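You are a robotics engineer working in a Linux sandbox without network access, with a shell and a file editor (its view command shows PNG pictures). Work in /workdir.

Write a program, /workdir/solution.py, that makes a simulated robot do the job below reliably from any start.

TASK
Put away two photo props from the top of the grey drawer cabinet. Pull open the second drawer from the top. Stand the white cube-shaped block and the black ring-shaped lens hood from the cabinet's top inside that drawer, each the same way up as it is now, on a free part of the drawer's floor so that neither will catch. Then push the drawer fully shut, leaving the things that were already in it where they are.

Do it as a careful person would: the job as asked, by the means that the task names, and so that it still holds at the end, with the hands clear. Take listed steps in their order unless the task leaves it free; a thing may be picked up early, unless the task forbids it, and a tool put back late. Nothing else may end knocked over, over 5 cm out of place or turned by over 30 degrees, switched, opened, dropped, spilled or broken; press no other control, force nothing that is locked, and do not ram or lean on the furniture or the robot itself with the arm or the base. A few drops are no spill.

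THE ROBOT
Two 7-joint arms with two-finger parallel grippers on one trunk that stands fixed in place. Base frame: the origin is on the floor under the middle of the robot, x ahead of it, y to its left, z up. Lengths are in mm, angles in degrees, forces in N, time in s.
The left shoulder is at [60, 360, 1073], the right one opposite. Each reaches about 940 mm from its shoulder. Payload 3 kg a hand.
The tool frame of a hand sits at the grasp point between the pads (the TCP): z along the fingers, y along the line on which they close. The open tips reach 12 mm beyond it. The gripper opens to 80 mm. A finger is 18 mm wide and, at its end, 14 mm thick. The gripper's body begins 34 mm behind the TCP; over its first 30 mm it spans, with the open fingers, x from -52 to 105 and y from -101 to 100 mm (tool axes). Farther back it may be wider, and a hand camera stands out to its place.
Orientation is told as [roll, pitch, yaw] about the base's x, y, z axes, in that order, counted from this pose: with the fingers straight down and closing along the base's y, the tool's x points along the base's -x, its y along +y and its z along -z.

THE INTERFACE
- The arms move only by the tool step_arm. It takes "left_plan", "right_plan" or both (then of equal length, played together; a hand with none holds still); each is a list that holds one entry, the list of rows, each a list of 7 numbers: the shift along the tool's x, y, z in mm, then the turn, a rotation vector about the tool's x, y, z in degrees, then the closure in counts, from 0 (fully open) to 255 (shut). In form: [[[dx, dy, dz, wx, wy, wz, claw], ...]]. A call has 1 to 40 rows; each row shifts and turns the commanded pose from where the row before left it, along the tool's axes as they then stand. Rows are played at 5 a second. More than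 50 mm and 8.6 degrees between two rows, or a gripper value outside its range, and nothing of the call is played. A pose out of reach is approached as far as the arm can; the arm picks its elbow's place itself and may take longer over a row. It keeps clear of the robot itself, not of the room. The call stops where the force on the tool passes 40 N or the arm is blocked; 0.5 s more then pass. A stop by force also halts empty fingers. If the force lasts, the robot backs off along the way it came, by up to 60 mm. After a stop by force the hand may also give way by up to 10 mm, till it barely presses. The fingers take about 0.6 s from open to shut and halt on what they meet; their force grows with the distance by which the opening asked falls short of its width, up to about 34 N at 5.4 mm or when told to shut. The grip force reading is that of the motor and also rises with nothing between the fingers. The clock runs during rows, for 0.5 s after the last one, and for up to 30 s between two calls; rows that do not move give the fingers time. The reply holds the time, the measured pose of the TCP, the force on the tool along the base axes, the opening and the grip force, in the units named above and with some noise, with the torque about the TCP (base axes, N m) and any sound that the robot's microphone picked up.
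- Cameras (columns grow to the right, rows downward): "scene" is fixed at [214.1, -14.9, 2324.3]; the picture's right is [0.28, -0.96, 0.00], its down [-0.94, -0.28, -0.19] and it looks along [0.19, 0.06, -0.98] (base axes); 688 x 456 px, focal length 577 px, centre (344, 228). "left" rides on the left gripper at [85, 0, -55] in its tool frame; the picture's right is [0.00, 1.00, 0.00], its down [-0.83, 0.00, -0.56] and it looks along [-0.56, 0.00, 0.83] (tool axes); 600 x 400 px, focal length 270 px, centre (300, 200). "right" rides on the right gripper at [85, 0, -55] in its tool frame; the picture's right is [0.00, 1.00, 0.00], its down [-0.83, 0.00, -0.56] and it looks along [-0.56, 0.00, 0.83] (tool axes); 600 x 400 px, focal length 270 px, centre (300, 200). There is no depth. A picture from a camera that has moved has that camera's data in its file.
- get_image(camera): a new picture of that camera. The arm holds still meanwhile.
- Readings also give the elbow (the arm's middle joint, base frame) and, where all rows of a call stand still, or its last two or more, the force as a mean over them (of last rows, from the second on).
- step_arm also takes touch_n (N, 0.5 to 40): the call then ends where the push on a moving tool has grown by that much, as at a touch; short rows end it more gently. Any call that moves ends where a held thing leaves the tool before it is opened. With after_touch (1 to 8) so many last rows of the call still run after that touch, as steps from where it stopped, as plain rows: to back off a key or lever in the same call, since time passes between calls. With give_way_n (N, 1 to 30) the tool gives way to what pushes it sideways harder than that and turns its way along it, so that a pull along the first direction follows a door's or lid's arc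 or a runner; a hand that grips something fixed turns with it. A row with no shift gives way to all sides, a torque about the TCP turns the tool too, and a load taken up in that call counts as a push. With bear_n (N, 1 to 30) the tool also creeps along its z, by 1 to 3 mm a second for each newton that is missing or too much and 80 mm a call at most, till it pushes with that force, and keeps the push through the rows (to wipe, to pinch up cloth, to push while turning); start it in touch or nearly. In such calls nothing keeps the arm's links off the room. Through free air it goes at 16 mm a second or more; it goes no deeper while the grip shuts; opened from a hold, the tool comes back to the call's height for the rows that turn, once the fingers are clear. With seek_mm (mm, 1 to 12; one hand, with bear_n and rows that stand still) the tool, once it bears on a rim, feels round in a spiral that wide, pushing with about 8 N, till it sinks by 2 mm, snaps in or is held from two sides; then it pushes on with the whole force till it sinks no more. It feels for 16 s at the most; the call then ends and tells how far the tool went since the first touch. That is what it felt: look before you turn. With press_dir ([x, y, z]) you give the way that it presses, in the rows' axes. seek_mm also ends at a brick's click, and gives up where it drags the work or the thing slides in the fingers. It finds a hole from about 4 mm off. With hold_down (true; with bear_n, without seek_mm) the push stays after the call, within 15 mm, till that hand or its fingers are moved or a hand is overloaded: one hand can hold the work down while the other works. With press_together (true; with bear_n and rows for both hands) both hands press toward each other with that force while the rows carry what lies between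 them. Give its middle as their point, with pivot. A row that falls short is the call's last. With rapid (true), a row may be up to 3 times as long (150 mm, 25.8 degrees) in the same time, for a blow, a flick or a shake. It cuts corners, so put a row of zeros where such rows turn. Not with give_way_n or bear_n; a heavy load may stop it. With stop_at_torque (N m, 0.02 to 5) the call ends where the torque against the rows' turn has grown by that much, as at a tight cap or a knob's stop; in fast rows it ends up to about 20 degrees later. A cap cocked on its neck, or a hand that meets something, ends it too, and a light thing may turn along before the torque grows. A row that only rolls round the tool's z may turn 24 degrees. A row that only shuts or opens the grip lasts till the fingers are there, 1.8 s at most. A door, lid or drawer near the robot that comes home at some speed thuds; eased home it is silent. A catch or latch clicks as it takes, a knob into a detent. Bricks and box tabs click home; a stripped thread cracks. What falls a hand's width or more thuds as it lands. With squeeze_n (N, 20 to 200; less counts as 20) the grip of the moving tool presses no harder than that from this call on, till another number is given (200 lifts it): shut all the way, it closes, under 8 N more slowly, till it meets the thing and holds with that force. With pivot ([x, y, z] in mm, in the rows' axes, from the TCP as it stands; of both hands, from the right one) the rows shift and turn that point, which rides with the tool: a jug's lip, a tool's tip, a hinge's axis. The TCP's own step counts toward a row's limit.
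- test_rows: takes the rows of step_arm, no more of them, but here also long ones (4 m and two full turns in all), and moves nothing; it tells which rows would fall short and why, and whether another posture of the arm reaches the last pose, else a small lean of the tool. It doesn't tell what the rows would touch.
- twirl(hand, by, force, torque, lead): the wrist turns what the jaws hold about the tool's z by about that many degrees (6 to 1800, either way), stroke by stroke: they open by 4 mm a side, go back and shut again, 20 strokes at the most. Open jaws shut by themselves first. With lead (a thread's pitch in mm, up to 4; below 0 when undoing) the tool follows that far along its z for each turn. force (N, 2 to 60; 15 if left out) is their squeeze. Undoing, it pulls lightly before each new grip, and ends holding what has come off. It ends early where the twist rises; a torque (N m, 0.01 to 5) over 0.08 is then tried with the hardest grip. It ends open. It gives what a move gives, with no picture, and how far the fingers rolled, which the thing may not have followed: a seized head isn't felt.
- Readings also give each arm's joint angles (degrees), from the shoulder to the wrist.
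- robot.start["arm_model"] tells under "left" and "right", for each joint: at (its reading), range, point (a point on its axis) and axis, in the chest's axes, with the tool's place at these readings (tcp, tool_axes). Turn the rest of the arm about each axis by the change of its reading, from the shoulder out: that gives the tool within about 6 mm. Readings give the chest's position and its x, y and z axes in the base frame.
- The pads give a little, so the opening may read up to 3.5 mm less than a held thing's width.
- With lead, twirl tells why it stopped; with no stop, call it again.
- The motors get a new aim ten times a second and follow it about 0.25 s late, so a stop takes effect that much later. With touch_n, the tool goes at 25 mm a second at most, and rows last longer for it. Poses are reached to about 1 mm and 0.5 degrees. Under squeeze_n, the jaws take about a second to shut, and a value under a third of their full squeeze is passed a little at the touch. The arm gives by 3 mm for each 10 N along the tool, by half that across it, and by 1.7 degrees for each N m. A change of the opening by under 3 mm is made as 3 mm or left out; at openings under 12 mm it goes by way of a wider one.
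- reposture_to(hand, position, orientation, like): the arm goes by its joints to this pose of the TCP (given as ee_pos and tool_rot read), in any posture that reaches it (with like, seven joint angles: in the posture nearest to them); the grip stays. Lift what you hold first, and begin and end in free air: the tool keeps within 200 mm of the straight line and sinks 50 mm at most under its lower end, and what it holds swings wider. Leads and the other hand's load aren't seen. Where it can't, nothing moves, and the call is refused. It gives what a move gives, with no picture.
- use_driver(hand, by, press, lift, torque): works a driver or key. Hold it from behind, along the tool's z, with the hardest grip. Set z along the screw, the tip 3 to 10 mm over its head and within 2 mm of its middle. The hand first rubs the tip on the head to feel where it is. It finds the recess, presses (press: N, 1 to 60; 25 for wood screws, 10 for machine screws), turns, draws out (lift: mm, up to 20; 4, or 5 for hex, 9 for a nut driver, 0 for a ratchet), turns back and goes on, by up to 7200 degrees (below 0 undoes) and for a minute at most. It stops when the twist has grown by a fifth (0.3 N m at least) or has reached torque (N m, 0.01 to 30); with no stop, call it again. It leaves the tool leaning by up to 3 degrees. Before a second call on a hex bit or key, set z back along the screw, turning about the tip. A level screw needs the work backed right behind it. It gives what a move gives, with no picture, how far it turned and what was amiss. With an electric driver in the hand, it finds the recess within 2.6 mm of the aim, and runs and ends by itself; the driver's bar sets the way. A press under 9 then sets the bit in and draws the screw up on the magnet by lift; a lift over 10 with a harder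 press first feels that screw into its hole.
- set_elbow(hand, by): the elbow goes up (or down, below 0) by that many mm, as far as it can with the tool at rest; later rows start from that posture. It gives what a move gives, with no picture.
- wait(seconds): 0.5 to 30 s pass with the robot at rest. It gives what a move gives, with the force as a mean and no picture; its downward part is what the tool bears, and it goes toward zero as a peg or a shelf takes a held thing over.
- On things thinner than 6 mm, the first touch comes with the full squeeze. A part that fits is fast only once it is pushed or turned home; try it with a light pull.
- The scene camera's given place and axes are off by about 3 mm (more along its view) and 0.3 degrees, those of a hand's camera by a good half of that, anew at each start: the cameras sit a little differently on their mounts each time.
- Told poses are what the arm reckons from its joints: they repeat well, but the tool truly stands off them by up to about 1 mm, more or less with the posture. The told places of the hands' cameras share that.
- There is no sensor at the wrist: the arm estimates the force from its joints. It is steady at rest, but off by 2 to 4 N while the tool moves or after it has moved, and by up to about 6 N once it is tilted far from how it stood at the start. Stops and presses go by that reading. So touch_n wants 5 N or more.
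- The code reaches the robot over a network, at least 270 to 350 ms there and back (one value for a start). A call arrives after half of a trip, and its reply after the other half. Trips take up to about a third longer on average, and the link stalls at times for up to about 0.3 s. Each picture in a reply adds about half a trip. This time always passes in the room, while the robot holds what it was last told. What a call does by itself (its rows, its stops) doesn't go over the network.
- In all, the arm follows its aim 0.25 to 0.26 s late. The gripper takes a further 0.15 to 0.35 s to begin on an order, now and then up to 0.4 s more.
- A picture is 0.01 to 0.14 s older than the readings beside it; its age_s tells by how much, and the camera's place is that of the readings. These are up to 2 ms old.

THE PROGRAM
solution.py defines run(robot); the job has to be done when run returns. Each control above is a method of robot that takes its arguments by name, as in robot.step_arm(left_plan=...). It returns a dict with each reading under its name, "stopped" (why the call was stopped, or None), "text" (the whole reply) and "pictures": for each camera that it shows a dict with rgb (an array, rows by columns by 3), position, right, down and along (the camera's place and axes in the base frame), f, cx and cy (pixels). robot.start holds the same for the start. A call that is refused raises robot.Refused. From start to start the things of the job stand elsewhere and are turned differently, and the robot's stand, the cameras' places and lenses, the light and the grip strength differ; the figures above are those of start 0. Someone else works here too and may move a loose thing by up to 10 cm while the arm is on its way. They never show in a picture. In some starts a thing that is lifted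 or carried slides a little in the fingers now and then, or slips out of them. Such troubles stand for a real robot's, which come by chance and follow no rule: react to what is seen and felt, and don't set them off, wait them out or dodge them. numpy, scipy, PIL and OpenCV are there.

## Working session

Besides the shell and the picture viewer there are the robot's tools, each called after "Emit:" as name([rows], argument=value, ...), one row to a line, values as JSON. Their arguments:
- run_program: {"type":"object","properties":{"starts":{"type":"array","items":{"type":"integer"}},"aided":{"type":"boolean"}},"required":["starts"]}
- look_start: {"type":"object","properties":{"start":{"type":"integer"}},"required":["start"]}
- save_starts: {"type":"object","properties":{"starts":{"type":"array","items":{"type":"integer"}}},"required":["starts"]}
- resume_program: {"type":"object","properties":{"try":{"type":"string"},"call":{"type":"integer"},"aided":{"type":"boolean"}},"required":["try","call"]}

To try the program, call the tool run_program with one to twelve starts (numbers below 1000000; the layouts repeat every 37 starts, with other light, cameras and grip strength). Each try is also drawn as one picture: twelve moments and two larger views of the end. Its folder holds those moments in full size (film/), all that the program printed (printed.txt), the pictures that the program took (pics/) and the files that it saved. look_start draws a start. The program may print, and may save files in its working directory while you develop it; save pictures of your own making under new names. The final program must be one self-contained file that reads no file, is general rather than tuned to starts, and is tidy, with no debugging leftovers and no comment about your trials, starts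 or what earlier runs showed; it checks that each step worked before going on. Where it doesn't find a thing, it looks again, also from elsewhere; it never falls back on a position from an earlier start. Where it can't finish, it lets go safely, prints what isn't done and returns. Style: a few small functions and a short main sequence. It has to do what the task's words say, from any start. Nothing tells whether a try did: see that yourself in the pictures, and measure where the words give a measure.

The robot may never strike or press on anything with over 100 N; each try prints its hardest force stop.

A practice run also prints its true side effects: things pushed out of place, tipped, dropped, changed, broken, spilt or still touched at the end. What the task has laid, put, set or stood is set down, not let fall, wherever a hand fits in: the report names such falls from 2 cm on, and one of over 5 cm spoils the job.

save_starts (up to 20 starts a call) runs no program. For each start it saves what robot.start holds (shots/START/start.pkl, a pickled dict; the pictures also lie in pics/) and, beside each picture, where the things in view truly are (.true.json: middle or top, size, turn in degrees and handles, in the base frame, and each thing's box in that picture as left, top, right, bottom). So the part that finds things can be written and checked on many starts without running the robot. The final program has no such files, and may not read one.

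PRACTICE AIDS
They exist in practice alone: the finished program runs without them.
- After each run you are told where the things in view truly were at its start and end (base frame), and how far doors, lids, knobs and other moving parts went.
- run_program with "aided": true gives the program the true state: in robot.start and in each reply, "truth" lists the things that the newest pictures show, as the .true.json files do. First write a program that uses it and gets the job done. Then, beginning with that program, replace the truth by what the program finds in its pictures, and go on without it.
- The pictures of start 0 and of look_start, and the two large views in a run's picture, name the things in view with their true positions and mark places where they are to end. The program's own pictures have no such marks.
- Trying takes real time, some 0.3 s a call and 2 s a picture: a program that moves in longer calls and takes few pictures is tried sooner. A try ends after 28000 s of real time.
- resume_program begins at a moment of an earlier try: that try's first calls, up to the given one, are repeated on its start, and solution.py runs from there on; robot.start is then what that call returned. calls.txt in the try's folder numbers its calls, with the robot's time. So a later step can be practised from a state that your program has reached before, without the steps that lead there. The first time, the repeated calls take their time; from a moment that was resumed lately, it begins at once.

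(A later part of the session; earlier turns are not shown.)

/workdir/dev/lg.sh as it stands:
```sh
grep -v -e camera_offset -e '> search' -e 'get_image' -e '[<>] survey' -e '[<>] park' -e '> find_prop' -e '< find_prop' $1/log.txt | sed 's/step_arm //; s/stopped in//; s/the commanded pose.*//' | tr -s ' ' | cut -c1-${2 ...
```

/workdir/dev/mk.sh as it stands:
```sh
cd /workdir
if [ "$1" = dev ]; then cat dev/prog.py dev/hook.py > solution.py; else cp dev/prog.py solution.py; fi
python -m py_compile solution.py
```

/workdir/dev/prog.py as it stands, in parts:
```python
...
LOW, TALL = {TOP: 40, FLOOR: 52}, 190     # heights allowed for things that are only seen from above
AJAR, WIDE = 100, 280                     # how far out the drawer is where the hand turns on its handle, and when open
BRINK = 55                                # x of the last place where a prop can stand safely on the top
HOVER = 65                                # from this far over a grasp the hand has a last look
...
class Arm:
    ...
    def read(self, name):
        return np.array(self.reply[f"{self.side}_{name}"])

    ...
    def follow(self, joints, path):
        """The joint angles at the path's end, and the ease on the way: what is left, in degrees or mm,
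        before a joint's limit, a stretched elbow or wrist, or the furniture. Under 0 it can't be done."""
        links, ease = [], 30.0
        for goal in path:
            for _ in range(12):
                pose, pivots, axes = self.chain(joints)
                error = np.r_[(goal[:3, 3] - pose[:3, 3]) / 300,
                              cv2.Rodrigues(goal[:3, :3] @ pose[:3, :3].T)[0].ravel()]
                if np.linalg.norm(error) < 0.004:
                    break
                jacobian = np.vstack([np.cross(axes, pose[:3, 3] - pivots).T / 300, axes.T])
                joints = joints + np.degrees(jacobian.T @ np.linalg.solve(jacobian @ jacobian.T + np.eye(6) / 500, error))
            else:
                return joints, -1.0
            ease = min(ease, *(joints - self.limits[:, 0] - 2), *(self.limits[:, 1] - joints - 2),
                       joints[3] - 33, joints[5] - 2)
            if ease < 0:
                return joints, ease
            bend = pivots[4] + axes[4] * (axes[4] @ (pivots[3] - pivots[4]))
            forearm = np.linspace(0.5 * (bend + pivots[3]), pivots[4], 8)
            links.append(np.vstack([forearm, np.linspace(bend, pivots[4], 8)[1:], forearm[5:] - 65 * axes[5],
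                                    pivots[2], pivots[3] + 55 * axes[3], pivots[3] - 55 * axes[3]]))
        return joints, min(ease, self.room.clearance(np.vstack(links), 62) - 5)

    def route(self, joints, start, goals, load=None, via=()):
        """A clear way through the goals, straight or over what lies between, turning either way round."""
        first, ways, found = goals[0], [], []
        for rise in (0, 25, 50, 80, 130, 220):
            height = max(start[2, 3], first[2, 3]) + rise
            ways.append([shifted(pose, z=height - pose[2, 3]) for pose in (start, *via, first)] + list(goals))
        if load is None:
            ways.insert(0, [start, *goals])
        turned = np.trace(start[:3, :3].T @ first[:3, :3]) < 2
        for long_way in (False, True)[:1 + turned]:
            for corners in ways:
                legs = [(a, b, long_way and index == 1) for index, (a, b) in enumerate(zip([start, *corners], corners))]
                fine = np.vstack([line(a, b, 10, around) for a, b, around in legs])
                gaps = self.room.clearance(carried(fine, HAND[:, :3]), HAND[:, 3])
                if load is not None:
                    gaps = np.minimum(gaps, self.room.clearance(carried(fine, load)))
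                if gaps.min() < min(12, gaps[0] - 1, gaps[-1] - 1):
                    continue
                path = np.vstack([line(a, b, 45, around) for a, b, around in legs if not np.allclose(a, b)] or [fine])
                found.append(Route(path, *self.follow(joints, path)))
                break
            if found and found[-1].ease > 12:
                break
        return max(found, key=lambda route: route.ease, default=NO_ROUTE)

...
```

```bash
cd /workdir && sh dev/lg.sh runs/018_start17 170 | tail -70; cat runs/018_start17/printed.txt | tail -20; cat dev/hook.py
```

```text
 #117 l 15 {'touch_n': 7} t 279.1 [-171. 72. 625.1] F [-1.5, -0.4, 0.9] gap 69.4 22.7 q [ 71 62 -32 115 78 29 63] row 13 (left hand): the force on the tool changed by as 
 TRUE fifty-five m [-170. 70.9 614. ] yaw 52.1 tilt 0
 #118 l 2 t 280.5 [-170.8 72. 625.1] F [-1.3, -0.4, 0.3] gap 79.6 0.1 q [ 71 62 -32 115 78 29 63] 
 TRUE fifty-five m [-169.3 71.6 614. ] yaw 52.1 tilt 0
 #119 l 7 t 282.8 [-170. 71.9 695.9] F [0.5, -1.4, -1.8] gap 79.6 0.0 q [ 77 53 -40 123 70 32 68] 
 < set_down None cpu 0.0
 #120 l 13 t 286.3 [-153.9 266.9 1219.1] F [-0.4, -1.1, -0.6] gap 79.6 0.1 q [ 136 58 -144 132 31 98 27] 
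 #121 reposture_to l 0 t 291.1 [-153.2 264.2 1219.3] F [0.6, -0.9, -0.6] gap 79.6 0.0 q [ 48 -44 -21 133 -14 89 78] 
 #122 l 7 t 293.4 [-132. 138.7 945.3] F [-1.2, -1.0, 0.5] gap 79.6 0.1 q [ 59 -1 -41 139 17 50 52] 
 #124 l 5 t 296.6 [-132.3 -59.1 946.1] F [-0.9, 0.1, -0.6] gap 79.6 0.0 q [ 55 32 -34 98 35 66 50] 
 #126 l 9 t 300.5 [ -8.2 28.2 1280.8] F [-1.2, 0.3, 0.2] gap 79.6 0.0 q [ 59 12 -47 78 0 89 58] 
 #128 l 5 t 303.1 [ -6.8 210.2 1281.1] F [-0.5, -0.8, 0.7] gap 79.6 0.0 q [ 62 -29 -40 110 -28 89 70] 
 #130 l 4 t 305.5 [-153.4 264.6 1219.9] F [-0.5, -0.4, 0.1] gap 79.6 0.0 q [ 60 -48 -28 133 -20 91 85] 
 #131 reposture_to l 0 t 306.7 [-153.4 264.5 1219.9] F [0.0, -0.9, -0.2] gap 79.6 0.0 q [ 56 -46 -25 133 -18 90 82] 
 < search (0.35,[464.7 201.8 870. 10.3]) cpu 1.8
 < search (0.63,[-45. -83.7 593. 71.5]) cpu 1.0
 < search (0.37,[464.8 200.7 870. 0. ]) cpu 0.1
 < search (0.68,[-171.1 72.6 593. 0. ]) cpu 0.0
 < stow_props None cpu 50.1
 > work_drawer left function -10 5
 > find_bars left (625) 401.44
 #132 l 11 t 312.6 [-290.8 1.5 865.9] F [-0.6, 0.6, 0.6] gap 79.6 0.1 q [ 69 30 -36 117 59 64 40] 
 < search (0.73,[-402.6 0. 0. 0.1]) cpu 0.0
 < find_bars [-402.6 0. 0. 0.1] cpu 0.1
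 > take_handle left
 #134 l 16 t 317.3 [-450.5 6.3 787.5] F [0.1, -0.9, -0.1] gap 79.6 0.1 q [116 55 -48 113 -11 42 37] 
 #135 l 6 t 320.0 [-431. 6.4 649. ] F [0.2, -0.9, -0.9] gap 33.3 0.1 q [ 98 65 -31 103 -28 38 55] 
 #136 l 8 {'touch_n': 9} t 322.5 [-403.2 -0.1 626.2] F [0.4, -1.4, -1.2] gap 33.3 0.1 q [ 92 67 -28 101 -33 36 57] 
 #137 l 2 {'give_way_n': 4} t 324.1 [-402.6 -0.3 627.1] F [1.4, 0.2, 1.7] gap 12.9 1.5 q [ 92 67 -28 101 -33 36 58] 
 TRUE handle [-399.7 -0.8 625. ] frame yaw 44.92
 #138 l 2 {'give_way_n': 4} t 325.8 [-402.2 -0.4 627.5] F [2.8, -0.5, 2.7] gap 11.9 26.0 q [ 92 67 -28 101 -33 36 58] 
 TRUE fifty-five m [-170. 70.9 614. ] yaw 52.1 tilt 0
 < take_handle None cpu 0.0
 > push left
 > roll_on_handle left -18
 > run_drawer left 110
 #139 l 21 {'give_way_n': 8, 'touch_n': 20} t 338.4 [-112.7 0.4 627.2] F [-3.8, -2.2, 2.7] gap 11.9 25.8 q [ 75 76 -44 107 -45 7 56] 
 TRUE handle [-109.8 -0.4 625. ] frame yaw 44.92
 TRUE square displ [246.7 -84.8 628. ] yaw 70.1 tilt 90
 TRUE fifty-five m [119.2 72. 614. ] yaw 52.1 tilt 0
 < run_drawer None cpu 0.0
 #140 l 2 t 340.8 [-112.6 0.3 627.2] F [0.3, -2.1, -0.7] gap 16.7 0.1 q [ 75 76 -44 107 -44 7 56] 
 #141 l 3 t 342.3 [-111.8 -0.4 626.3] F [0.7, -1.8, -0.1] gap 16.7 0.0 q [ 85 85 -47 102 -43 23 61] 
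 #142 l 2 {'give_way_n': 4} t 344.0 [-111.9 -0.6 626.2] F [0.4, -1.7, -0.3] gap 12.9 0.2 q [ 85 85 -47 102 -43 23 61] 
 #143 l 2 {'give_way_n': 4} t 346.0 [-112. -0.6 625.9] F [0.5, -1.8, -0.2] gap 11.9 25.8 q [ 85 85 -47 102 -43 23 61] 
 < roll_on_handle None cpu 0.0
 > run_drawer left 15
 #144 l 8 {'give_way_n': 8, 'touch_n': 20} t 350.8 [-13. -0.3 625.7] F [-2.0, -0.1, 1.0] gap 11.9 26.2 q [ 76 91 -53 98 -45 14 62] 
 TRUE handle [-10.8 -0.3 625. ] frame yaw 44.92
 TRUE square displ [345.7 -84.6 628. ] yaw 70.1 tilt 90
 TRUE fifty-five m [218.2 72.2 614. ] yaw 52.1 tilt 0
 < run_drawer None cpu 0.0
 #145 l 14 {'touch_n': 12} t 353.9 [ -0.7 0. 625.7] F [-2.2, -1.6, -1.0] gap 11.9 26.3 q [ 74 91 -53 96 -49 14 64] row 11 (left hand): the force on the tool changed by as
 TRUE handle [ 1.9 -0.3 625. ] frame yaw 44.92
 TRUE square displ [357.7 -85.3 628. ] yaw 70.1 tilt 90
 TRUE fifty-five m [230.9 72.2 614. ] yaw 52.1 tilt 0
 < push None cpu 0.0
 > leave_handle left
 #146 l 2 t 355.6 [ -0.7 0. 625.7] F [-1.4, -1.6, -1.1] gap 32.6 0.1 q [ 74 91 -53 96 -49 14 64] 
 #147 l 2 t 356.8 [-31.7 5.5 639.8] F [-0.3, -1.9, -0.6] gap 32.6 0.1 q [ 78 87 -52 102 -50 15 65] 
 #148 l 5 t 358.7 [-121.9 5.5 689.6] F [-0.1, -1.7, -0.8] gap 32.6 0.0 q [ 88 75 -50 112 -48 22 62] 
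 #149 l 2 t 360.5 [-121.8 5.5 689.5] F [-0.1, -1.8, -0.8] gap 79.6 0.0 q [ 88 75 -50 112 -48 22 62] 
 < leave_handle None cpu 0.0
 > find_bars left (625) 0.00
 #150 l 14 t 364.4 [-81.2 0.9 912.6] F [-0.2, -0.6, -0.6] gap 79.6 0.0 q [ 54 24 -31 116 11 42 62] 
 < search (0.53,[-0.9 0.7 0. 0. ]) cpu 0.0
 < find_bars [-0.9 0.7 0. 0. ] cpu 0.1
 < work_drawer None cpu 0.2
 #152 l 10 t 367.9 [-153.1 263.5 1220.1] F [0.3, -1.0, -0.1] gap 79.6 0.1 q [ 52 -45 -23 133 -16 90 80] 
 #153 reposture_to l 0 t 369.1 [-153.4 264.3 1219.5] F [-1.1, -1.6, -0.9] gap 79.6 0.0 q [ 49 -44 -21 133 -15 89 78] 
white block: it slipped out of the fingers
white block: it slipped out of the fingers
lens hood: it slipped out of the fingers


# ---- DEV HOOK
import time as _t, traceback as _tb, pickle as _pk, functools as _ft
np.set_printoptions(precision=1, suppress=True, linewidth=200)
_L = open("log.txt", "w")
_S = {"room": None, "n": 0, "depth": 0, "truth": {}, "t": 0}
def _log(*a):
    print("  " * _S["depth"], *a, file=_L); _L.flush()
def _once(key, *a):
    text = " ".join(map(str, a))
    if _S.get(key) != text: _S[key] = text; _log(text)
def _short(x):
    if isinstance(x, Arm): return x.side
    if isinstance(x, Prop): return x.name
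    if isinstance(x, Plan): return "Plan(m=%.1f %s tilt=%.0f place=%s spot=%s)" % (x.merit, x.arm.side, x.tilt, x.place, x.spot)
    if isinstance(x, np.ndarray): return str(x) if x.size <= 8 else ("pose%s" % x[:3, 3] if x.shape == (4, 4) else "arr%s" % (x.shape,))
    if isinstance(x, (float, np.floating)): return "%.2f" % x
    if isinstance(x, (tuple, list)): return "(" + ",".join(map(_short, x)) + ")"
    if isinstance(x, dict) and "rgb" in x: return "pic"
    if isinstance(x, dict): return "{" + ",".join(_short(k) + ":" + _short(v) for k, v in x.items()) + "}"
    if isinstance(x, (int, str, bool, type(None))): return str(x)
    return type(x).__name__
def _wrap(name):
    if name not in globals(): return
    f = globals()[name]
    @_ft.wraps(f)
    def g(*a, **k):
        _log(">", name, *map(_short, a)); _S["depth"] += 1; t = _t.process_time()
        try:
            r = f(*a, **k)
        except BaseException as e:
            _S["depth"] -= 1; _log("!", name, repr(e)); raise
        _S["depth"] -= 1; _log("<", name, _short(r), "cpu %.1f" % (_t.process_time() - t))
        return r
    globals()[name] = g
for _n in "find_cabinet find_bars search find_prop plan_move pull push work_drawer take carry set_down stow_props find_props look_again survey park take_handle leave_handle run_drawer roll_on_handle check_stowed locate let_go inspect".split():
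    _wrap(_n)
class _Spy:
    def __init__(s, r): s._r = r; s.start = r.start; s.Refused = r.Refused; s.note(r.start)
    def note(s, reply):
        T = reply.get("truth")
        if not T: return
        room = _S["room"]
        for t in (T["things"] if isinstance(T, dict) else T):
            _S["truth"][t["name"]] = t
        if room is not None and room.frame[0, 3]:
            inv = np.linalg.inv(room.frame)
            for t in (T["things"] if isinstance(T, dict) else T):
                if "block" in t["name"] or "fifty-five millimetre lens" in t["name"]:
                    _once(t["name"], "   TRUE", t["name"][:12], carried(inv, np.array([t["centre"]], float))[0], "yaw %.1f" % ((t.get("yaw", 0) - np.degrees(np.arctan2(room.frame[1, 0], room.frame[0, 0]))) % 90), "tilt", t.get("tilt"))
                if t["name"].startswith("second") and "handles" in t:
                    _once("h", "   TRUE handle", carried(inv, np.array(t["handles"], float))[0], "frame yaw %.2f" % np.degrees(np.arctan2(room.frame[1, 0], room.frame[0, 0])))
    def __getattr__(s, name):
        f = getattr(s._r, name)
        def g(**k):
            _S["n"] += 1
            r = f(**k)
            side = "right" if "right_plan" in k or k.get("hand") == "right" or k.get("camera") == "right" else "left"
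            opts = {a: b for a, b in k.items() if "plan" not in a and name != "reposture_to" and a != "camera"}
            if side + "_ee_pos" in r and name != "test_rows":
                p = carried(np.linalg.inv(_S["room"].frame), np.array([r[side + "_ee_pos"]]))[0]
                _log("#%d" % _S["n"], name, side[0], len(k.get(side + "_plan", [[]])[0]), opts or "", "t", r["time_s"], p, "F", r[side + "_contact_force"], "gap", r[side + "_finger_gap"], r[side + "_finger_force"], "q", np.rint(r[side + "_joint angles"]).astype(int), r["stopped"] or "", {a: b for a, b in r.items() if "sound" in a or "heard" in a} or "")
            else:
                _log("#%d" % _S["n"], name, side[0], opts or "", r.get(side + " hand would fall short", "")[:150])
            s.note(r)
            if name == "get_image":
                _S.setdefault("pics", []).append(dict(n=_S["n"], camera=k["camera"], frame=_S["room"].frame.copy(), pulled=_S["room"].pulled, truth=r.get("truth"), all=dict(_S["truth"]), by=[f.name for f in _tb.extract_stack()[-8:-1]]))
            return r
        return g
_Room = Room
class Room(_Room):
    def __init__(s): super().__init__(); _S["room"] = s
_run = run
def run(robot):
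    try:
        _run(_Spy(robot))
    except BaseException as e:
        _log(_tb.format_exc()); print("EXC", repr(e)[:300])
    _pk.dump(dict(frame=_S["room"].frame, pulled=_S["room"].pulled, truth=_S["truth"], pics=_S.get("pics"), offsets=_S.get("off")), open("state.pkl", "wb"))
```

```bash
cd /workdir; cat dev/carry.py; python dev/carry.py runs/016* runs/017* 2>&1 | tail -70
```

```text
import sys,re
for d in sys.argv[1:]:
    L=open(d+'/log.txt').read().split('\n');out=[]
    for i,l in enumerate(L):
        if '> carry' in l:
            g0=[re.search(r'gap (\S+) (\S+)',x) for x in L[i-8:i]];g0=[g for g in g0 if g][-1]
            tilt=[re.search(r'tilt=(\S+)',x) for x in L[:i] if '> take' in x or '> pick_up' in x][-1].group(1)
            seg=[]
            for x in L[i+1:]:
                if re.match(r'\s*([<!] set_down|> let_go)',x):break
                seg.append(x)
            lv=593 if ' 593. ' in l else 870;hz=float(l.split('pose[')[1].split(']')[0].split()[2])
            s='%s t%s g%s/%s'%('B' if 'block' in l else 'H',tilt,g0.group(1),g0.group(2))
            for x in seg:
                if 'left the tool' in x: s+=' SLIP(%s)'%re.search(r'row (\d+)',x).group(1)
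                elif 'touch_n' in x: s+=' sag%.0f g%s'%(float(re.search(r't \S+ \[(.*?)\]',x).group(1).split()[2])-lv-hz,re.search(r'gap (\S+)',x).group(1))
            out.append(s)
    print(d[5:],' | '.join(out))
016_start1 
016_start10 
016_start11 
016_start13 
016_start2 
016_start20 
016_start3 
016_start5 
016_start6 
016_start7 
016_start8 
016_start9 
017_start11 B t10 g69.9/40.1 sag-0 g69.9 | H t10 g67.5/39.3 sag-0 g67.5
017_start14 B t30 g69.9/30.5 sag-0 g69.9 | H t-30 g70.1/31.4 sag-0 g70.1
017_start15 B t10 g69.8/43.8 sag1 g69.8 | H t0 g69.4/44.1 sag0 g69.1
017_start16 B t0 g70.0/40.9 sag-0 g70.0 | H t10 g68.0/40.4 sag-0 g68.0
017_start17 B t10 g70.0/26.0 sag0 g70.0 | H t0 g70.4/26.0 SLIP(9) | H t-20 g71.1/26.1 sag5 g68.0
017_start18 B t38 g69.9/36.0 sag2 g69.9 | B t0 g70.2/36.2 sag-1 g70.2 | H t10 g70.7/36.7 sag-0 g70.5
017_start19 B t0 g70.2/45.4 sag-0 g70.2 | H t-30 g68.2/44.8 sag-0 g68.2
017_start21 B t30 g69.9/22.3 sag-0 g69.9 | H t30 g71.0/21.7 sag-0 g71.0 | H t0 g70.6/22.1 sag-0 g70.6
017_start22 B t0 g69.9/21.4 sag-0 g69.9 | H t-30 g70.5/21.4 sag-1 g70.5
017_start23 B t0 g69.8/35.0 sag0 g69.8 | H t10 g70.5/35.4 sag-0 g70.4
017_start24 B t0 g69.8/29.0 SLIP(7) | B t0 g69.8/28.7 sag-1 g69.8 | H t0 g70.2/28.5 sag-0 g70.2
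017_start8 B t0 g69.8/42.0 SLIP(13)
```

```bash
cd /workdir && sh dev/lg.sh runs/018_start17 210 | grep -n -A32 "> take Plan" | head -130; cat dev/drop.py
```

```text
70: > take Plan(m=155.0 left tilt=0 place=[ 76.7 -4.2 870. 281.4] spot=[-74.4 82. 593. 20. ]) white block
71- #39 l 10 t 96.2 [ 76.8 -3.5 987.9] F [-0.2, 0.1, 0.3] gap 79.9 0.2 q [ 46 37 -46 90 29 66 -39] 
72- > look_again left white block [ 76.7 -4.2 870. 281.4]
73- < search (0.74,[ 77.4 -5.2 870. 10.8]) cpu 0.1
74- < look_again [ 77.4 -5.2 870. 280.8] cpu 0.1
75- #41 l 1 t 97.9 [ 77. -5.5 977.6] F [-0.2, -0.6, -0.1] gap 79.9 0.1 q [ 48 38 -47 91 30 64 -40] 
76- #42 l 11 {'touch_n': 7} t 101.0 [ 77.3 -6.6 923.1] F [-0.1, -0.8, -0.1] gap 79.9 0.0 q [ 46 42 -43 92 32 59 -42] 
77- #43 l 2 t 102.7 [ 77.1 -6.4 922.9] F [0.6, -1.2, -0.3] gap 70.0 26.1 q [ 45 42 -43 92 32 59 -42] 
78- < take pose[ 1.2 0. 52.9] cpu 0.2
79- #44 l 3 t 104.2 [ 77.3 -6.2 956.7] F [-0.8, -1.5, -0.7] gap 79.9 0.1 q [ 47 40 -45 91 31 63 -41] 
80- DROPPED at [ 77.1 -6.4 934.2]
81- > let_go left white block
82- #45 l 2 t 105.4 [ 77.3 -6.1 956.7] F [-0.5, -1.9, -0.2] gap 79.9 0.0 q [ 47 40 -45 91 31 63 -41] 
83- #46 l 4 {'touch_n': 10} t 107.6 [ 77.5 -5.7 991. ] F [-0.8, -0.9, -1.6] gap 79.9 0.0 q [ 47 37 -46 89 29 66 -40] 
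84- < let_go None cpu 0.0
85- #47 l 10 t 110.5 [-152.4 264.8 1219.6] F [0.9, -1.1, -0.7] gap 79.9 0.1 q [ 55 -46 -25 133 -18 90 82] 
86- #48 reposture_to l 0 t 111.7 [-153.8 264.5 1219.7] F [-0.8, -0.5, 0.0] gap 79.9 0.1 q [ 51 -45 -22 133 -16 89 79] 
87- #49 l 7 t 114.2 [-131.8 141.4 944.7] F [-0.5, -0.5, -0.1] gap 79.9 0.0 q [ 64 -1 -46 139 17 50 52] 
88- #51 l 5 t 117.5 [-132.4 -60.2 944.2] F [-0.3, -0.6, 0.0] gap 79.9 0.2 q [ 58 33 -38 97 38 67 50] 
89- #53 l 9 t 120.8 [ -6.7 29.4 1282.5] F [-0.1, -1.2, 0.1] gap 79.9 0.1 q [ 66 14 -56 78 2 88 56] 
90- #55 l 5 t 123.3 [ -7.1 208.9 1280.4] F [0.4, -1.2, -0.6] gap 79.9 0.0 q [ 66 -31 -42 110 -30 90 71] 
91- #57 l 4 t 125.5 [-152.8 266.2 1220.5] F [0.7, -1.5, -1.3] gap 79.9 0.0 q [ 63 -49 -29 132 -22 92 87] 
92- #58 reposture_to l 0 t 127.0 [-153.1 265.3 1220.7] F [0.1, -1.1, -0.1] gap 79.9 0.0 q [ 48 -44 -20 133 -14 89 78] 
93- < search (0.72,[ 77.1 -4. 870. 10.4]) cpu 1.9
94- < search (0.43,[-139.1 -48.8 593. 26.3]) cpu 1.1
95- < search (0.71,[337.9 149.2 870. 0. ]) cpu 0.1
96- < search (0.15,[-319.6 218.3 593. 0. ]) cpu 0.1
97- > plan_move left right white block [ 77.1 -4. 870. 10.4] lens hood ()
98- < plan_move Plan(m=154.9 left tilt=0 place=[ 77.1 -4. 870. 280.4] spot=[-74.4 82. 593. 20. ]) cpu 7.2
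99: > take Plan(m=154.9 left tilt=0 place=[ 77.1 -4. 870. 280.4] spot=[-74.4 82. 593. 20. ]) white block
100- #59 l 10 t 140.6 [ 75.8 -4.6 987.1] F [0.4, -0.1, -0.5] gap 79.9 0.0 q [ 43 35 -40 91 24 64 -38] 
101- > look_again left white block [ 77.1 -4. 870. 280.4]
102- < search (0.70,[ 77.4 -4.8 870. 10.6]) cpu 0.1
103- < look_again [ 77.4 -4.8 870. 280.6] cpu 0.1
104- #61 l 1 t 142.3 [ 78. -5.1 978.4] F [-0.8, -0.7, -0.5] gap 79.9 0.0 q [ 42 36 -40 91 25 63 -38] 
105- #62 l 12 {'touch_n': 7} t 146.3 [ 76.7 -5.6 923.6] F [0.5, -0.4, 0.0] gap 79.9 0.0 q [ 41 39 -37 93 27 57 -39] 
106- #63 l 2 t 148.5 [ 77.5 -5.8 922.7] F [1.8, 0.0, -0.1] gap 70.0 26.0 q [ 41 39 -37 93 27 57 -39] 
107- < take pose[ 1. 0. 52.7] cpu 0.1
108- > carry left white block pose[ 1. 0. 52.7] [-74.4 82. 593. 20. ]
109- #64 l 26 t 153.9 [-73.8 82.2 913.6] F [0.5, -0.3, 0.5] gap 0.0 20.5 q [ 84 27 -66 128 35 46 60] row 21 (left hand): the held thing left the tool; 
110- TRUE square displ [-45.3 -83.1 635. ] yaw 73.1 tilt 92
111- < carry bool cpu 0.0
112- > let_go left white block
113- #65 l 2 t 155.7 [-73.6 82.4 913.6] F [0.3, -0.4, 0.5] gap 79.9 0.0 q [ 84 27 -66 128 35 46 60] 
114- TRUE handle [-399. -0.1 625. ] frame yaw 44.92
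115- TRUE square displ [-43.2 -85.2 628. ] yaw 70.1 tilt 90
116- #66 l 4 {'touch_n': 10} t 158.0 [-74. 82.5 947.7] F [0.9, 0.2, -1.8] gap 79.9 0.0 q [ 90 23 -72 128 30 49 64] 
117- < let_go None cpu 0.0
118- #67 l 8 t 160.4 [-152.4 264.9 1219.9] F [-0.2, -0.7, -0.8] gap 79.9 0.1 q [ 136 57 -144 132 30 98 28] 
119- #68 reposture_to l 0 t 165.7 [-153.8 265.2 1220.6] F [0.4, 0.1, -0.6] gap 79.9 0.1 q [ 48 -44 -21 133 -14 89 78] 
120- #69 l 7 t 168.1 [-131.7 139.6 943.7] F [0.3, -0.5, -0.1] gap 79.9 0.1 q [ 59 -1 -41 139 17 50 52] 
121- #71 l 5 t 170.9 [-133.4 -59.9 944.8] F [-0.2, -0.7, -0.1] gap 79.9 0.1 q [ 55 32 -34 98 35 65 51] 
122- #73 l 9 t 174.3 [ -5.7 29.8 1281. ] F [0.8, -1.0, -0.7] gap 79.9 0.1 q [ 59 12 -47 78 0 89 58] 
123- #75 l 5 t 176.9 [ -6.6 210.1 1280.9] F [0.5, -0.7, 1.0] gap 79.9 0.1 q [ 62 -29 -40 110 -28 89 69] 
124- #77 l 4 t 179.2 [-152.9 264.5 1220.7] F [1.0, -0.5, -0.6] gap 79.9 0.0 q [ 59 -48 -27 133 -20 91 84] 
125- #78 reposture_to l 0 t 180.4 [-153.1 265. 1220.9] F [0.1, -1.7, -0.4] gap 79.9 0.0 q [ 56 -46 -25 133 -18 90 82] 
126- < search (0.33,[467.8 201. 870. 11.7]) cpu 1.8
127- < search (0.53,[-45.2 -83.3 593. 70.2]) cpu 1.0
128- < search (0.71,[338. 148.9 870. 0. ]) cpu 0.1
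129- < search (0.13,[-319.8 217.9 593. 0. ]) cpu 0.0
130- > plan_move left right white block [-45.2 -83.3 593. 70.2] lens hood ()
131- < plan_move None cpu 1.2
--
146: > take Plan(m=151.4 left tilt=0 place=[338.1 149.2 870. 330. ] spot=[-170.4 72. 593. 40. ]) lens hood
147- #91 l 13 t 216.0 [339.8 150.2 964.1] F [0.2, -0.3, -0.6] gap 79.9 0.1 q [ 9 55 -40 60 33 75 -10] 
148- > look_again left lens hood [338.1 149.2 870. 330. ]
149- < search (0.79,[338.7 148. 870. 0. ]) cpu 0.0
150- < look_again [338.7 148. 870. 330. ] cpu 0.1
151- #93 l 1 t 217.7 [337.5 147.6 956.1] F [-0.1, -1.0, 0.1] gap 79.9 0.0 q [ 10 55 -39 61 33 74 -10] 
152- #94 l 12 {'touch_n': 7} t 221.0 [339. 147.6 898.9] F [0.8, -1.4, 0.7] gap 79.9 0.1 q [ 10 59 -39 62 36 69 -12] 
153- #95 l 2 t 223.2 [339.1 147.5 899.1] F [0.8, -1.3, 0.8] gap 69.4 26.1 q [ 10 59 -39 62 36 69 -12] 
154- < take pose[ 0.6 0. 29.1] cpu 0.1
155- #96 l 3 t 224.6 [339.4 147.6 934. ] F [-0.3, -1.5, -1.8] gap 79.9 0.1 q [ 10 57 -40 61 34 72 -11] 
156- DROPPED at [339.1 147.5 910.4]
157- > let_go left lens hood
158- #97 l 2 t 225.9 [339.6 147.7 933.6] F [-0.2, -1.6, -1.7] gap 79.9 0.1 q [ 10 57 -40 61 34 72 -11] 
159- #98 l 4 {'touch_n': 10} t 228.1 [340. 147.7 967.9] F [-1.3, -1.4, -2.1] gap 79.9 0.1 q [ 9 55 -40 59 33 76 -10] 
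160- < let_go None cpu 0.0
161- #99 l 13 t 231.6 [-155. 263.6 1218. ] F [0.4, 0.0, -0.9] gap 79.9 0.1 q [ 50 -45 -22 134 -16 89 80] 
162- #100 reposture_to l 0 t 232.8 [-152.9 264.9 1220. ] F [-0.5, -0.6, -1.4] gap 79.9 0.0 q [ 48 -44 -20 133 -14 89 78] 
163- #101 l 7 t 235.0 [-133.6 140.7 944.4] F [-0.2, 0.0, -0.1] gap 79.9 0.1 q [ 61 -1 -42 139 17 50 51] 
164- #103 l 5 t 238.2 [-132.6 -59.8 945.6] F [-0.7, -1.4, -1.4] gap 79.9 0.1 q [ 55 32 -35 98 35 66 51] 
165- #105 l 9 t 242.4 [ -7.4 29.2 1280. ] F [0.1, -0.6, -0.1] gap 79.9 0.1 q [ 60 12 -48 79 0 88 58] 
166- #107 l 5 t 245.0 [ -6.3 210.6 1281.2] F [-1.4, -0.6, 0.3] gap 79.9 0.1 q [ 61 -29 -40 110 -28 89 69] 
167- #109 l 4 t 247.4 [-153.8 264.2 1220.6] F [0.8, -1.1, -0.4] gap 79.9 0.1 q [ 60 -48 -28 133 -20 91 85] 
168- #110 reposture_to l 0 t 248.7 [-153.4 264.4 1219.5] F [-0.2, -1.3, 0.3] gap 79.9 0.0 q [ 55 -46 -25 133 -18 90 82] 
169- < search (0.38,[467.7 200.2 870. 10.7]) cpu 2.0
170- < search (0.61,[-45. -83.3 593. 69.7]) cpu 1.1
171- < search (0.71,[338.9 149.5 870. 0. ]) cpu 0.1
172- < search (0.15,[-319.1 218.6 593. 0. ]) cpu 0.0
173- > plan_move left right lens hood [338.9 149.5 870. 0. ] None ()
174- < plan_move Plan(m=151.1 left tilt=0 place=[338.9 149.5 870. 345. ] spot=[-170.4 72. 593. 40. ]) cpu 7.2
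175: > take Plan(m=151.1 left tilt=0 place=[338.9 149.5 870. 345. ] spot=[-170.4 72. 593. 40. ]) lens hood
176- #111 l 13 t 263.0 [337.6 147.9 964.1] F [-0.5, -0.9, 0.1] gap 79.9 0.0 q [ 12 57 -45 59 38 77 3] 
177- > look_again left lens hood [338.9 149.5 870. 345. ]
178- < search (0.78,[338.6 147.5 870. 0. ]) cpu 0.0
179- < look_again [338.6 147.5 870. 345. ] cpu 0.1
180- #113 l 1 t 264.7 [339.5 147.6 956.4] F [-0.1, -1.5, 1.4] gap 79.9 0.1 q [ 12 58 -45 60 38 76 3] 
181- #114 l 12 {'touch_n': 7} t 267.9 [339. 148.4 899.4] F [0.8, 0.1, 1.2] gap 79.9 0.1 q [ 12 60 -43 63 39 70 2] 
182- #115 l 2 t 270.2 [339. 148.4 899.2] F [0.5, 0.1, 1.2] gap 70.7 25.7 q [ 12 60 -43 63 39 70 2] 
183- TRUE fifty-five m [340.4 148. 891. ] yaw 0.1 tilt 0
184- < take pose[ 0.2 0. 29.2] cpu 0.1
185- > carry left lens hood pose[ 0.2 0. 29.2] [-170.4 72. 593. 40. ]
186- #116 l 23 t 275.6 [-170.4 72.2 655.7] F [-0.9, -0.7, -0.4] gap 69.4 23.0 q [ 74 58 -36 119 75 31 64] 
187- TRUE fifty-five m [-169.3 71.6 644. ] yaw 52.1 tilt 0
188- < carry bool cpu 0.0
189- > set_down left pose[ 0.2 0. 29.2] [-170.4 72. 593. 40. ]
190- #117 l 15 {'touch_n': 7} t 279.1 [-171. 72. 625.1] F [-1.5, -0.4, 0.9] gap 69.4 22.7 q [ 71 62 -32 115 78 29 63] row 13 (left hand): the force on the tool changed by as much as was asked; 
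191- TRUE fifty-five m [-170. 70.9 614. ] yaw 52.1 tilt 0
192- #118 l 2 t 280.5 [-170.8 72. 625.1] F [-1.3, -0.4, 0.3] gap 79.6 0.1 q [ 71 62 -32 115 78 29 63] 
193- TRUE fifty-five m [-169.3 71.6 614. ] yaw 52.1 tilt 0
194- #119 l 7 t 282.8 [-170. 71.9 695.9] F [0.5, -1.4, -1.8] gap 79.6 0.0 q [ 77 53 -40 123 70 32 68] 
195- < set_down None cpu 0.0
196- #120 l 13 t 286.3 [-153.9 266.9 1219.1] F [-0.4, -1.1, -0.6] gap 79.6 0.1 q [ 136 58 -144 132 31 98 27] 
197- #121 reposture_to l 0 t 291.1 [-153.2 264.2 1219.3] F [0.6, -0.9, -0.6] gap 79.6 0.0 q [ 48 -44 -21 133 -14 89 78] 
198- #122 l 7 t 293.4 [-132. 138.7 945.3] F [-1.2, -1.0, 0.5] gap 79.6 0.1 q [ 59 -1 -41 139 17 50 52] 
199- #124 l 5 t 296.6 [-132.3 -59.1 946.1] F [-0.9, 0.1, -0.6] gap 79.6 0.0 q [ 55 32 -34 98 35 66 50] 
200- #126 l 9 t 300.5 [ -8.2 28.2 1280.8] F [-1.2, 0.3, 0.2] gap 79.6 0.0 q [ 59 12 -47 78 0 89 58] 
201- #128 l 5 t 303.1 [ -6.8 210.2 1281.1] F [-0.5, -0.8, 0.7] gap 79.6 0.0 q [ 62 -29 -40 110 -28 89 70] 
202- #130 l 4 t 305.5 [-153.4 264.6 1219.9] F [-0.5, -0.4, 0.1] gap 79.6 0.0 q [ 60 -48 -28 133 -20 91 85] 
203- #131 reposture_to l 0 t 306.7 [-153.4 264.5 1219.9] F [0.0, -0.9, -0.2] gap 79.6 0.0 q [ 56 -46 -25 133 -18 90 82] 
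204- < search (0.35,[464.7 201.8 870. 10.3]) cpu 1.8
205- < search (0.63,[-45. -83.7 593. 71.5]) cpu 1.0
206- < search (0.37,[464.8 200.7 870. 0. ]) cpu 0.1
207- < search (0.68,[-171.1 72.6 593. 0. ]) cpu 0.0

# dev only: lets each prop fall once on its way down into the drawer
_dropped = set()
_carry = carry
def carry(arm, prop, hold, spot):
    if spot[2] != FLOOR or prop in _dropped or arm.pose()[2, 3] < TOP:
        return _carry(arm, prop, hold, spot)
    _dropped.add(prop)
    lifted = shifted(arm.pose(), z=LIFT)
    path = np.vstack([line(arm.pose(), lifted, 12), carry_route(arm, arm.joints(), prop, hold, lifted, spot).path])
    k = np.argmax(path[:, 2, 3] < lifted[2, 3] - 5) + int(arm.read("joint angles")[0] * 10) % 3 - 1
    rows = arm.rows(path[:k + 3])
    for r in rows[k:]: r[6] = 0
    arm.reply = arm.robot.step_arm(left_plan=[rows]); arm.closure = OPEN
    _log("DROPPED at", path[k][:3, 3])
    return False
```

```bash
cd /workdir && sh dev/lg.sh runs/017_start8 210 | grep -n -A42 "> take Plan" | head -80; ls runs/017_start8 runs/017_start8/*
```

```text
69: > take Plan(m=152.8 left tilt=0 place=[ 48.9 73.8 870. 332.4] spot=[-73.4 82. 593. 20. ]) white block
70- #37 l 9 t 91.6 [ 50.3 73.3 989.8] F [0.1, -1.1, 0.9] gap 79.9 0.0 q [ 58 24 -48 107 21 58 19] 
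71- > look_again left white block [ 48.9 73.8 870. 332.4]
72- < search (0.82,[ 48.8 73.6 870. 62.2]) cpu 0.1
73- < look_again [ 48.8 73.6 870. 332.2] cpu 0.1
74- #39 l 1 t 93.2 [ 49.7 73.3 977.4] F [-1.1, -2.5, 1.6] gap 79.9 0.0 q [ 58 25 -47 108 22 56 18] 
75- #40 l 11 {'touch_n': 7} t 96.3 [ 48.5 73.8 923.3] F [-0.4, -2.0, 2.7] gap 79.9 0.0 q [ 56 30 -44 110 27 51 15] 
76- #41 l 2 t 98.4 [ 48.3 73.6 923.3] F [-0.2, -2.1, 2.5] gap 69.8 42.0 q [ 56 30 -44 110 27 51 15] 
77- < take pose[-0.5 0. 53.3] cpu 0.2
78- > carry left white block pose[-0.5 0. 53.3] [-73.4 82. 593. 20. ]
79- #42 l 19 t 102.0 [-74.4 81.7 924.2] F [-1.5, 0.1, 1.5] gap 0.0 31.2 q [ 81 24 -57 123 28 46 72] row 13 (left hand): the held thing left the tool; 
80- TRUE square displ [-286.3 -69.8 632. ] yaw 73.9 tilt 89
81- < carry bool cpu 0.0
82- > let_go left white block
83- #43 l 2 t 103.8 [-74.4 81.6 924.3] F [-1.5, -0.5, 1.3] gap 79.9 0.1 q [ 81 24 -57 123 28 46 72] 
84- #44 l 4 {'touch_n': 10} t 106.0 [-74.2 82.1 958.1] F [-1.4, -1.3, -0.1] gap 79.9 0.1 q [ 84 20 -60 122 23 50 75] 
85- < let_go None cpu 0.0
86- #45 l 8 t 108.5 [-104.2 314.9 1220.1] F [-0.9, -1.9, 0.0] gap 79.9 0.0 q [ 72 -54 -34 132 -27 95 93] 
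87- #46 reposture_to l 0 t 110.2 [-104.4 314.8 1220.2] F [-0.1, -1.5, 0.6] gap 79.9 0.1 q [ 48 -44 -20 133 -14 89 78] 
88- #47 l 8 t 112.6 [-131.3 140.5 944.2] F [-1.2, -0.3, 0.4] gap 79.9 0.0 q [ 60 4 -34 134 22 50 55] 
89- #49 l 5 t 114.9 [-133.4 -59.9 945.1] F [-1.4, -0.1, 0.0] gap 79.9 0.1 q [ 54 37 -29 88 34 67 58] 
90- #51 l 9 t 118.0 [ -5.1 31.8 1279.6] F [0.6, 0.1, 0.2] gap 79.9 0.0 q [ 57 18 -42 71 3 91 62] 
91- #53 l 4 t 120.8 [ -7.4 209. 1281.1] F [-0.3, 0.4, -0.5] gap 79.9 0.0 q [ 65 -23 -37 107 -24 89 74] 
92- #55 l 4 t 123.0 [-103.1 314.9 1220.2] F [0.4, -0.9, 0.9] gap 79.9 0.0 q [ 60 -48 -28 132 -20 92 85] 
93- #56 reposture_to l 0 t 124.9 [-104. 315.1 1219.9] F [-0.7, -0.9, 0.4] gap 79.9 0.0 q [ 56 -46 -25 133 -18 91 82] 
94- < search (0.35,[ 158.4 -129.4 870. -5.8]) cpu 1.8
95- < search (0.69,[-285.5 -66.4 593. 73. ]) cpu 1.0
96- < search (0.65,[412.3 53.5 870. 0. ]) cpu 0.1
97- < search (0.33,[-265.9 100.8 593. 0. ]) cpu 0.0
98- > plan_move left right white block [-285.5 -66.4 593. 73. ] lens hood ()
99- < plan_move None cpu 1.2
100- ! stow_props Trouble('there is no way to bring the white block to a free place')
runs/017_start8/calls.txt
runs/017_start8/film.png
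runs/017_start8/log.txt
runs/017_start8/printed.txt
runs/017_start8/solution.py
runs/017_start8/state.pkl

runs/017_start8:
calls.txt
film
film.png
log.txt
pics
printed.txt
solution.py
state.pkl

runs/017_start8/film:
00_0s.png
01_13s.png
02_19s.png
03_34s.png
04_47s.png
05_61s.png
06_67s.png
07_92s.png
08_98s.png
09_110s.png
10_118s.png
11_125s.png

runs/017_start8/pics:
000_left.json
000_left.png
000_right.json
000_right.png
000_scene.json
000_scene.png
005_left.json
005_left.png
007_left.json
007_left.png
010_left.json
010_left.png
031_left.json
031_left.png
036_left.json
036_left.png
039_left.json
039_left.png
041_left.json
041_left.png
044_left.json
044_left.png
049_left.json
049_left.png
062_left.json
062_left.png
064_left.json
064_left.png
067_left.json
067_left.png
069_left.json
069_left.png
```

```bash
cd /workdir && cp dev/prog.py dev/prog_v5.py && awk 'length>118{print FILENAME":"FNR": "length}' dev/prog.py; python - <<'E'
import ast,re
src=open('dev/prog.py').read()
t=ast.parse(src)
names=[]
for n in ast.walk(t):
    if isinstance(n,(ast.FunctionDef,ast.ClassDef)): names.append(n.name)
for n in t.body:
    if isinstance(n,ast.Assign):
        for x in ast.walk(n.targets[0]):
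            if isinstance(x,ast.Name): names.append(x.id)
for n in names:
    c=len(re.findall(r'\b'+n+r'\b',src))
    if c<=2: print(n,c,end='; ')
E
python -m pyflakes dev/prog.py 2>&1 | head
```

```text
dev/prog.py:25: 119
dev/prog.py:239: 122
dev/prog.py:263: 120
Room 2; View 2; camera_offset 2; hood_match 2; block_match 2; silhouette 2; map_things 2; footprint 2; find_cabinet 2; survey 2; find_props 2; note_things 2; picks 2; drawer_spots 2; nearer_spots 2; fitting 2; best_spot 2; plan_move 2; on_handle 2; take_handle 2; leave_handle 2; pull 2; push 2; look_again 2; set_down 2; let_go 2; move_prop 2; stands_free 2; stow_props 2; run 1; chain 2; can_play 2; LOW 2; BRINK 2; SAG 2; TRUNK_FRONT 2; PAD_DEPTH 2; NO_ROUTE 2; 
python3.13: No module named pyflakes
```

```bash
cd /workdir && python - <<'E'
p='dev/prog.py'
s=open(p).read()
def rep(a,b):
    global s
    assert s.count(a)==1,(a,s.count(a))
    s=s.replace(a,b)
rep('''AJAR, WIDE = 100, 280                     # how far out the drawer is where the hand turns on its handle, and when open
''','''AJAR = 100                                # how far out the drawer is where the hand turns on its handle
WIDE = 280                                # how far out it must be at least to count as open
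''')
rep('''                joints = joints + np.degrees(jacobian.T @ np.linalg.solve(jacobian @ jacobian.T + np.eye(6) / 500, error))
''','''                damped = jacobian @ jacobian.T + np.eye(6) / 500
                joints = joints + np.degrees(jacobian.T @ np.linalg.solve(damped, error))
''')
rep('''                legs = [(a, b, long_way and index == 1) for index, (a, b) in enumerate(zip([start, *corners], corners))]
''','''                legs = list(zip([start, *corners], corners, [False, long_way] + [False] * len(corners)))
''')
open(p,'w').write(s)
E
sh dev/mk.sh dev && tail -3 solution.py && grep -c DROPPED solution.py
```

```text
    except BaseException as e:
        _log(_tb.format_exc()); print("EXC", repr(e)[:300])
    _pk.dump(dict(frame=_S["room"].frame, pulled=_S["room"].pulled, truth=_S["truth"], pics=_S.get("pics"), offsets=_S.get("off")), open("state.pkl", "wb"))
0
```

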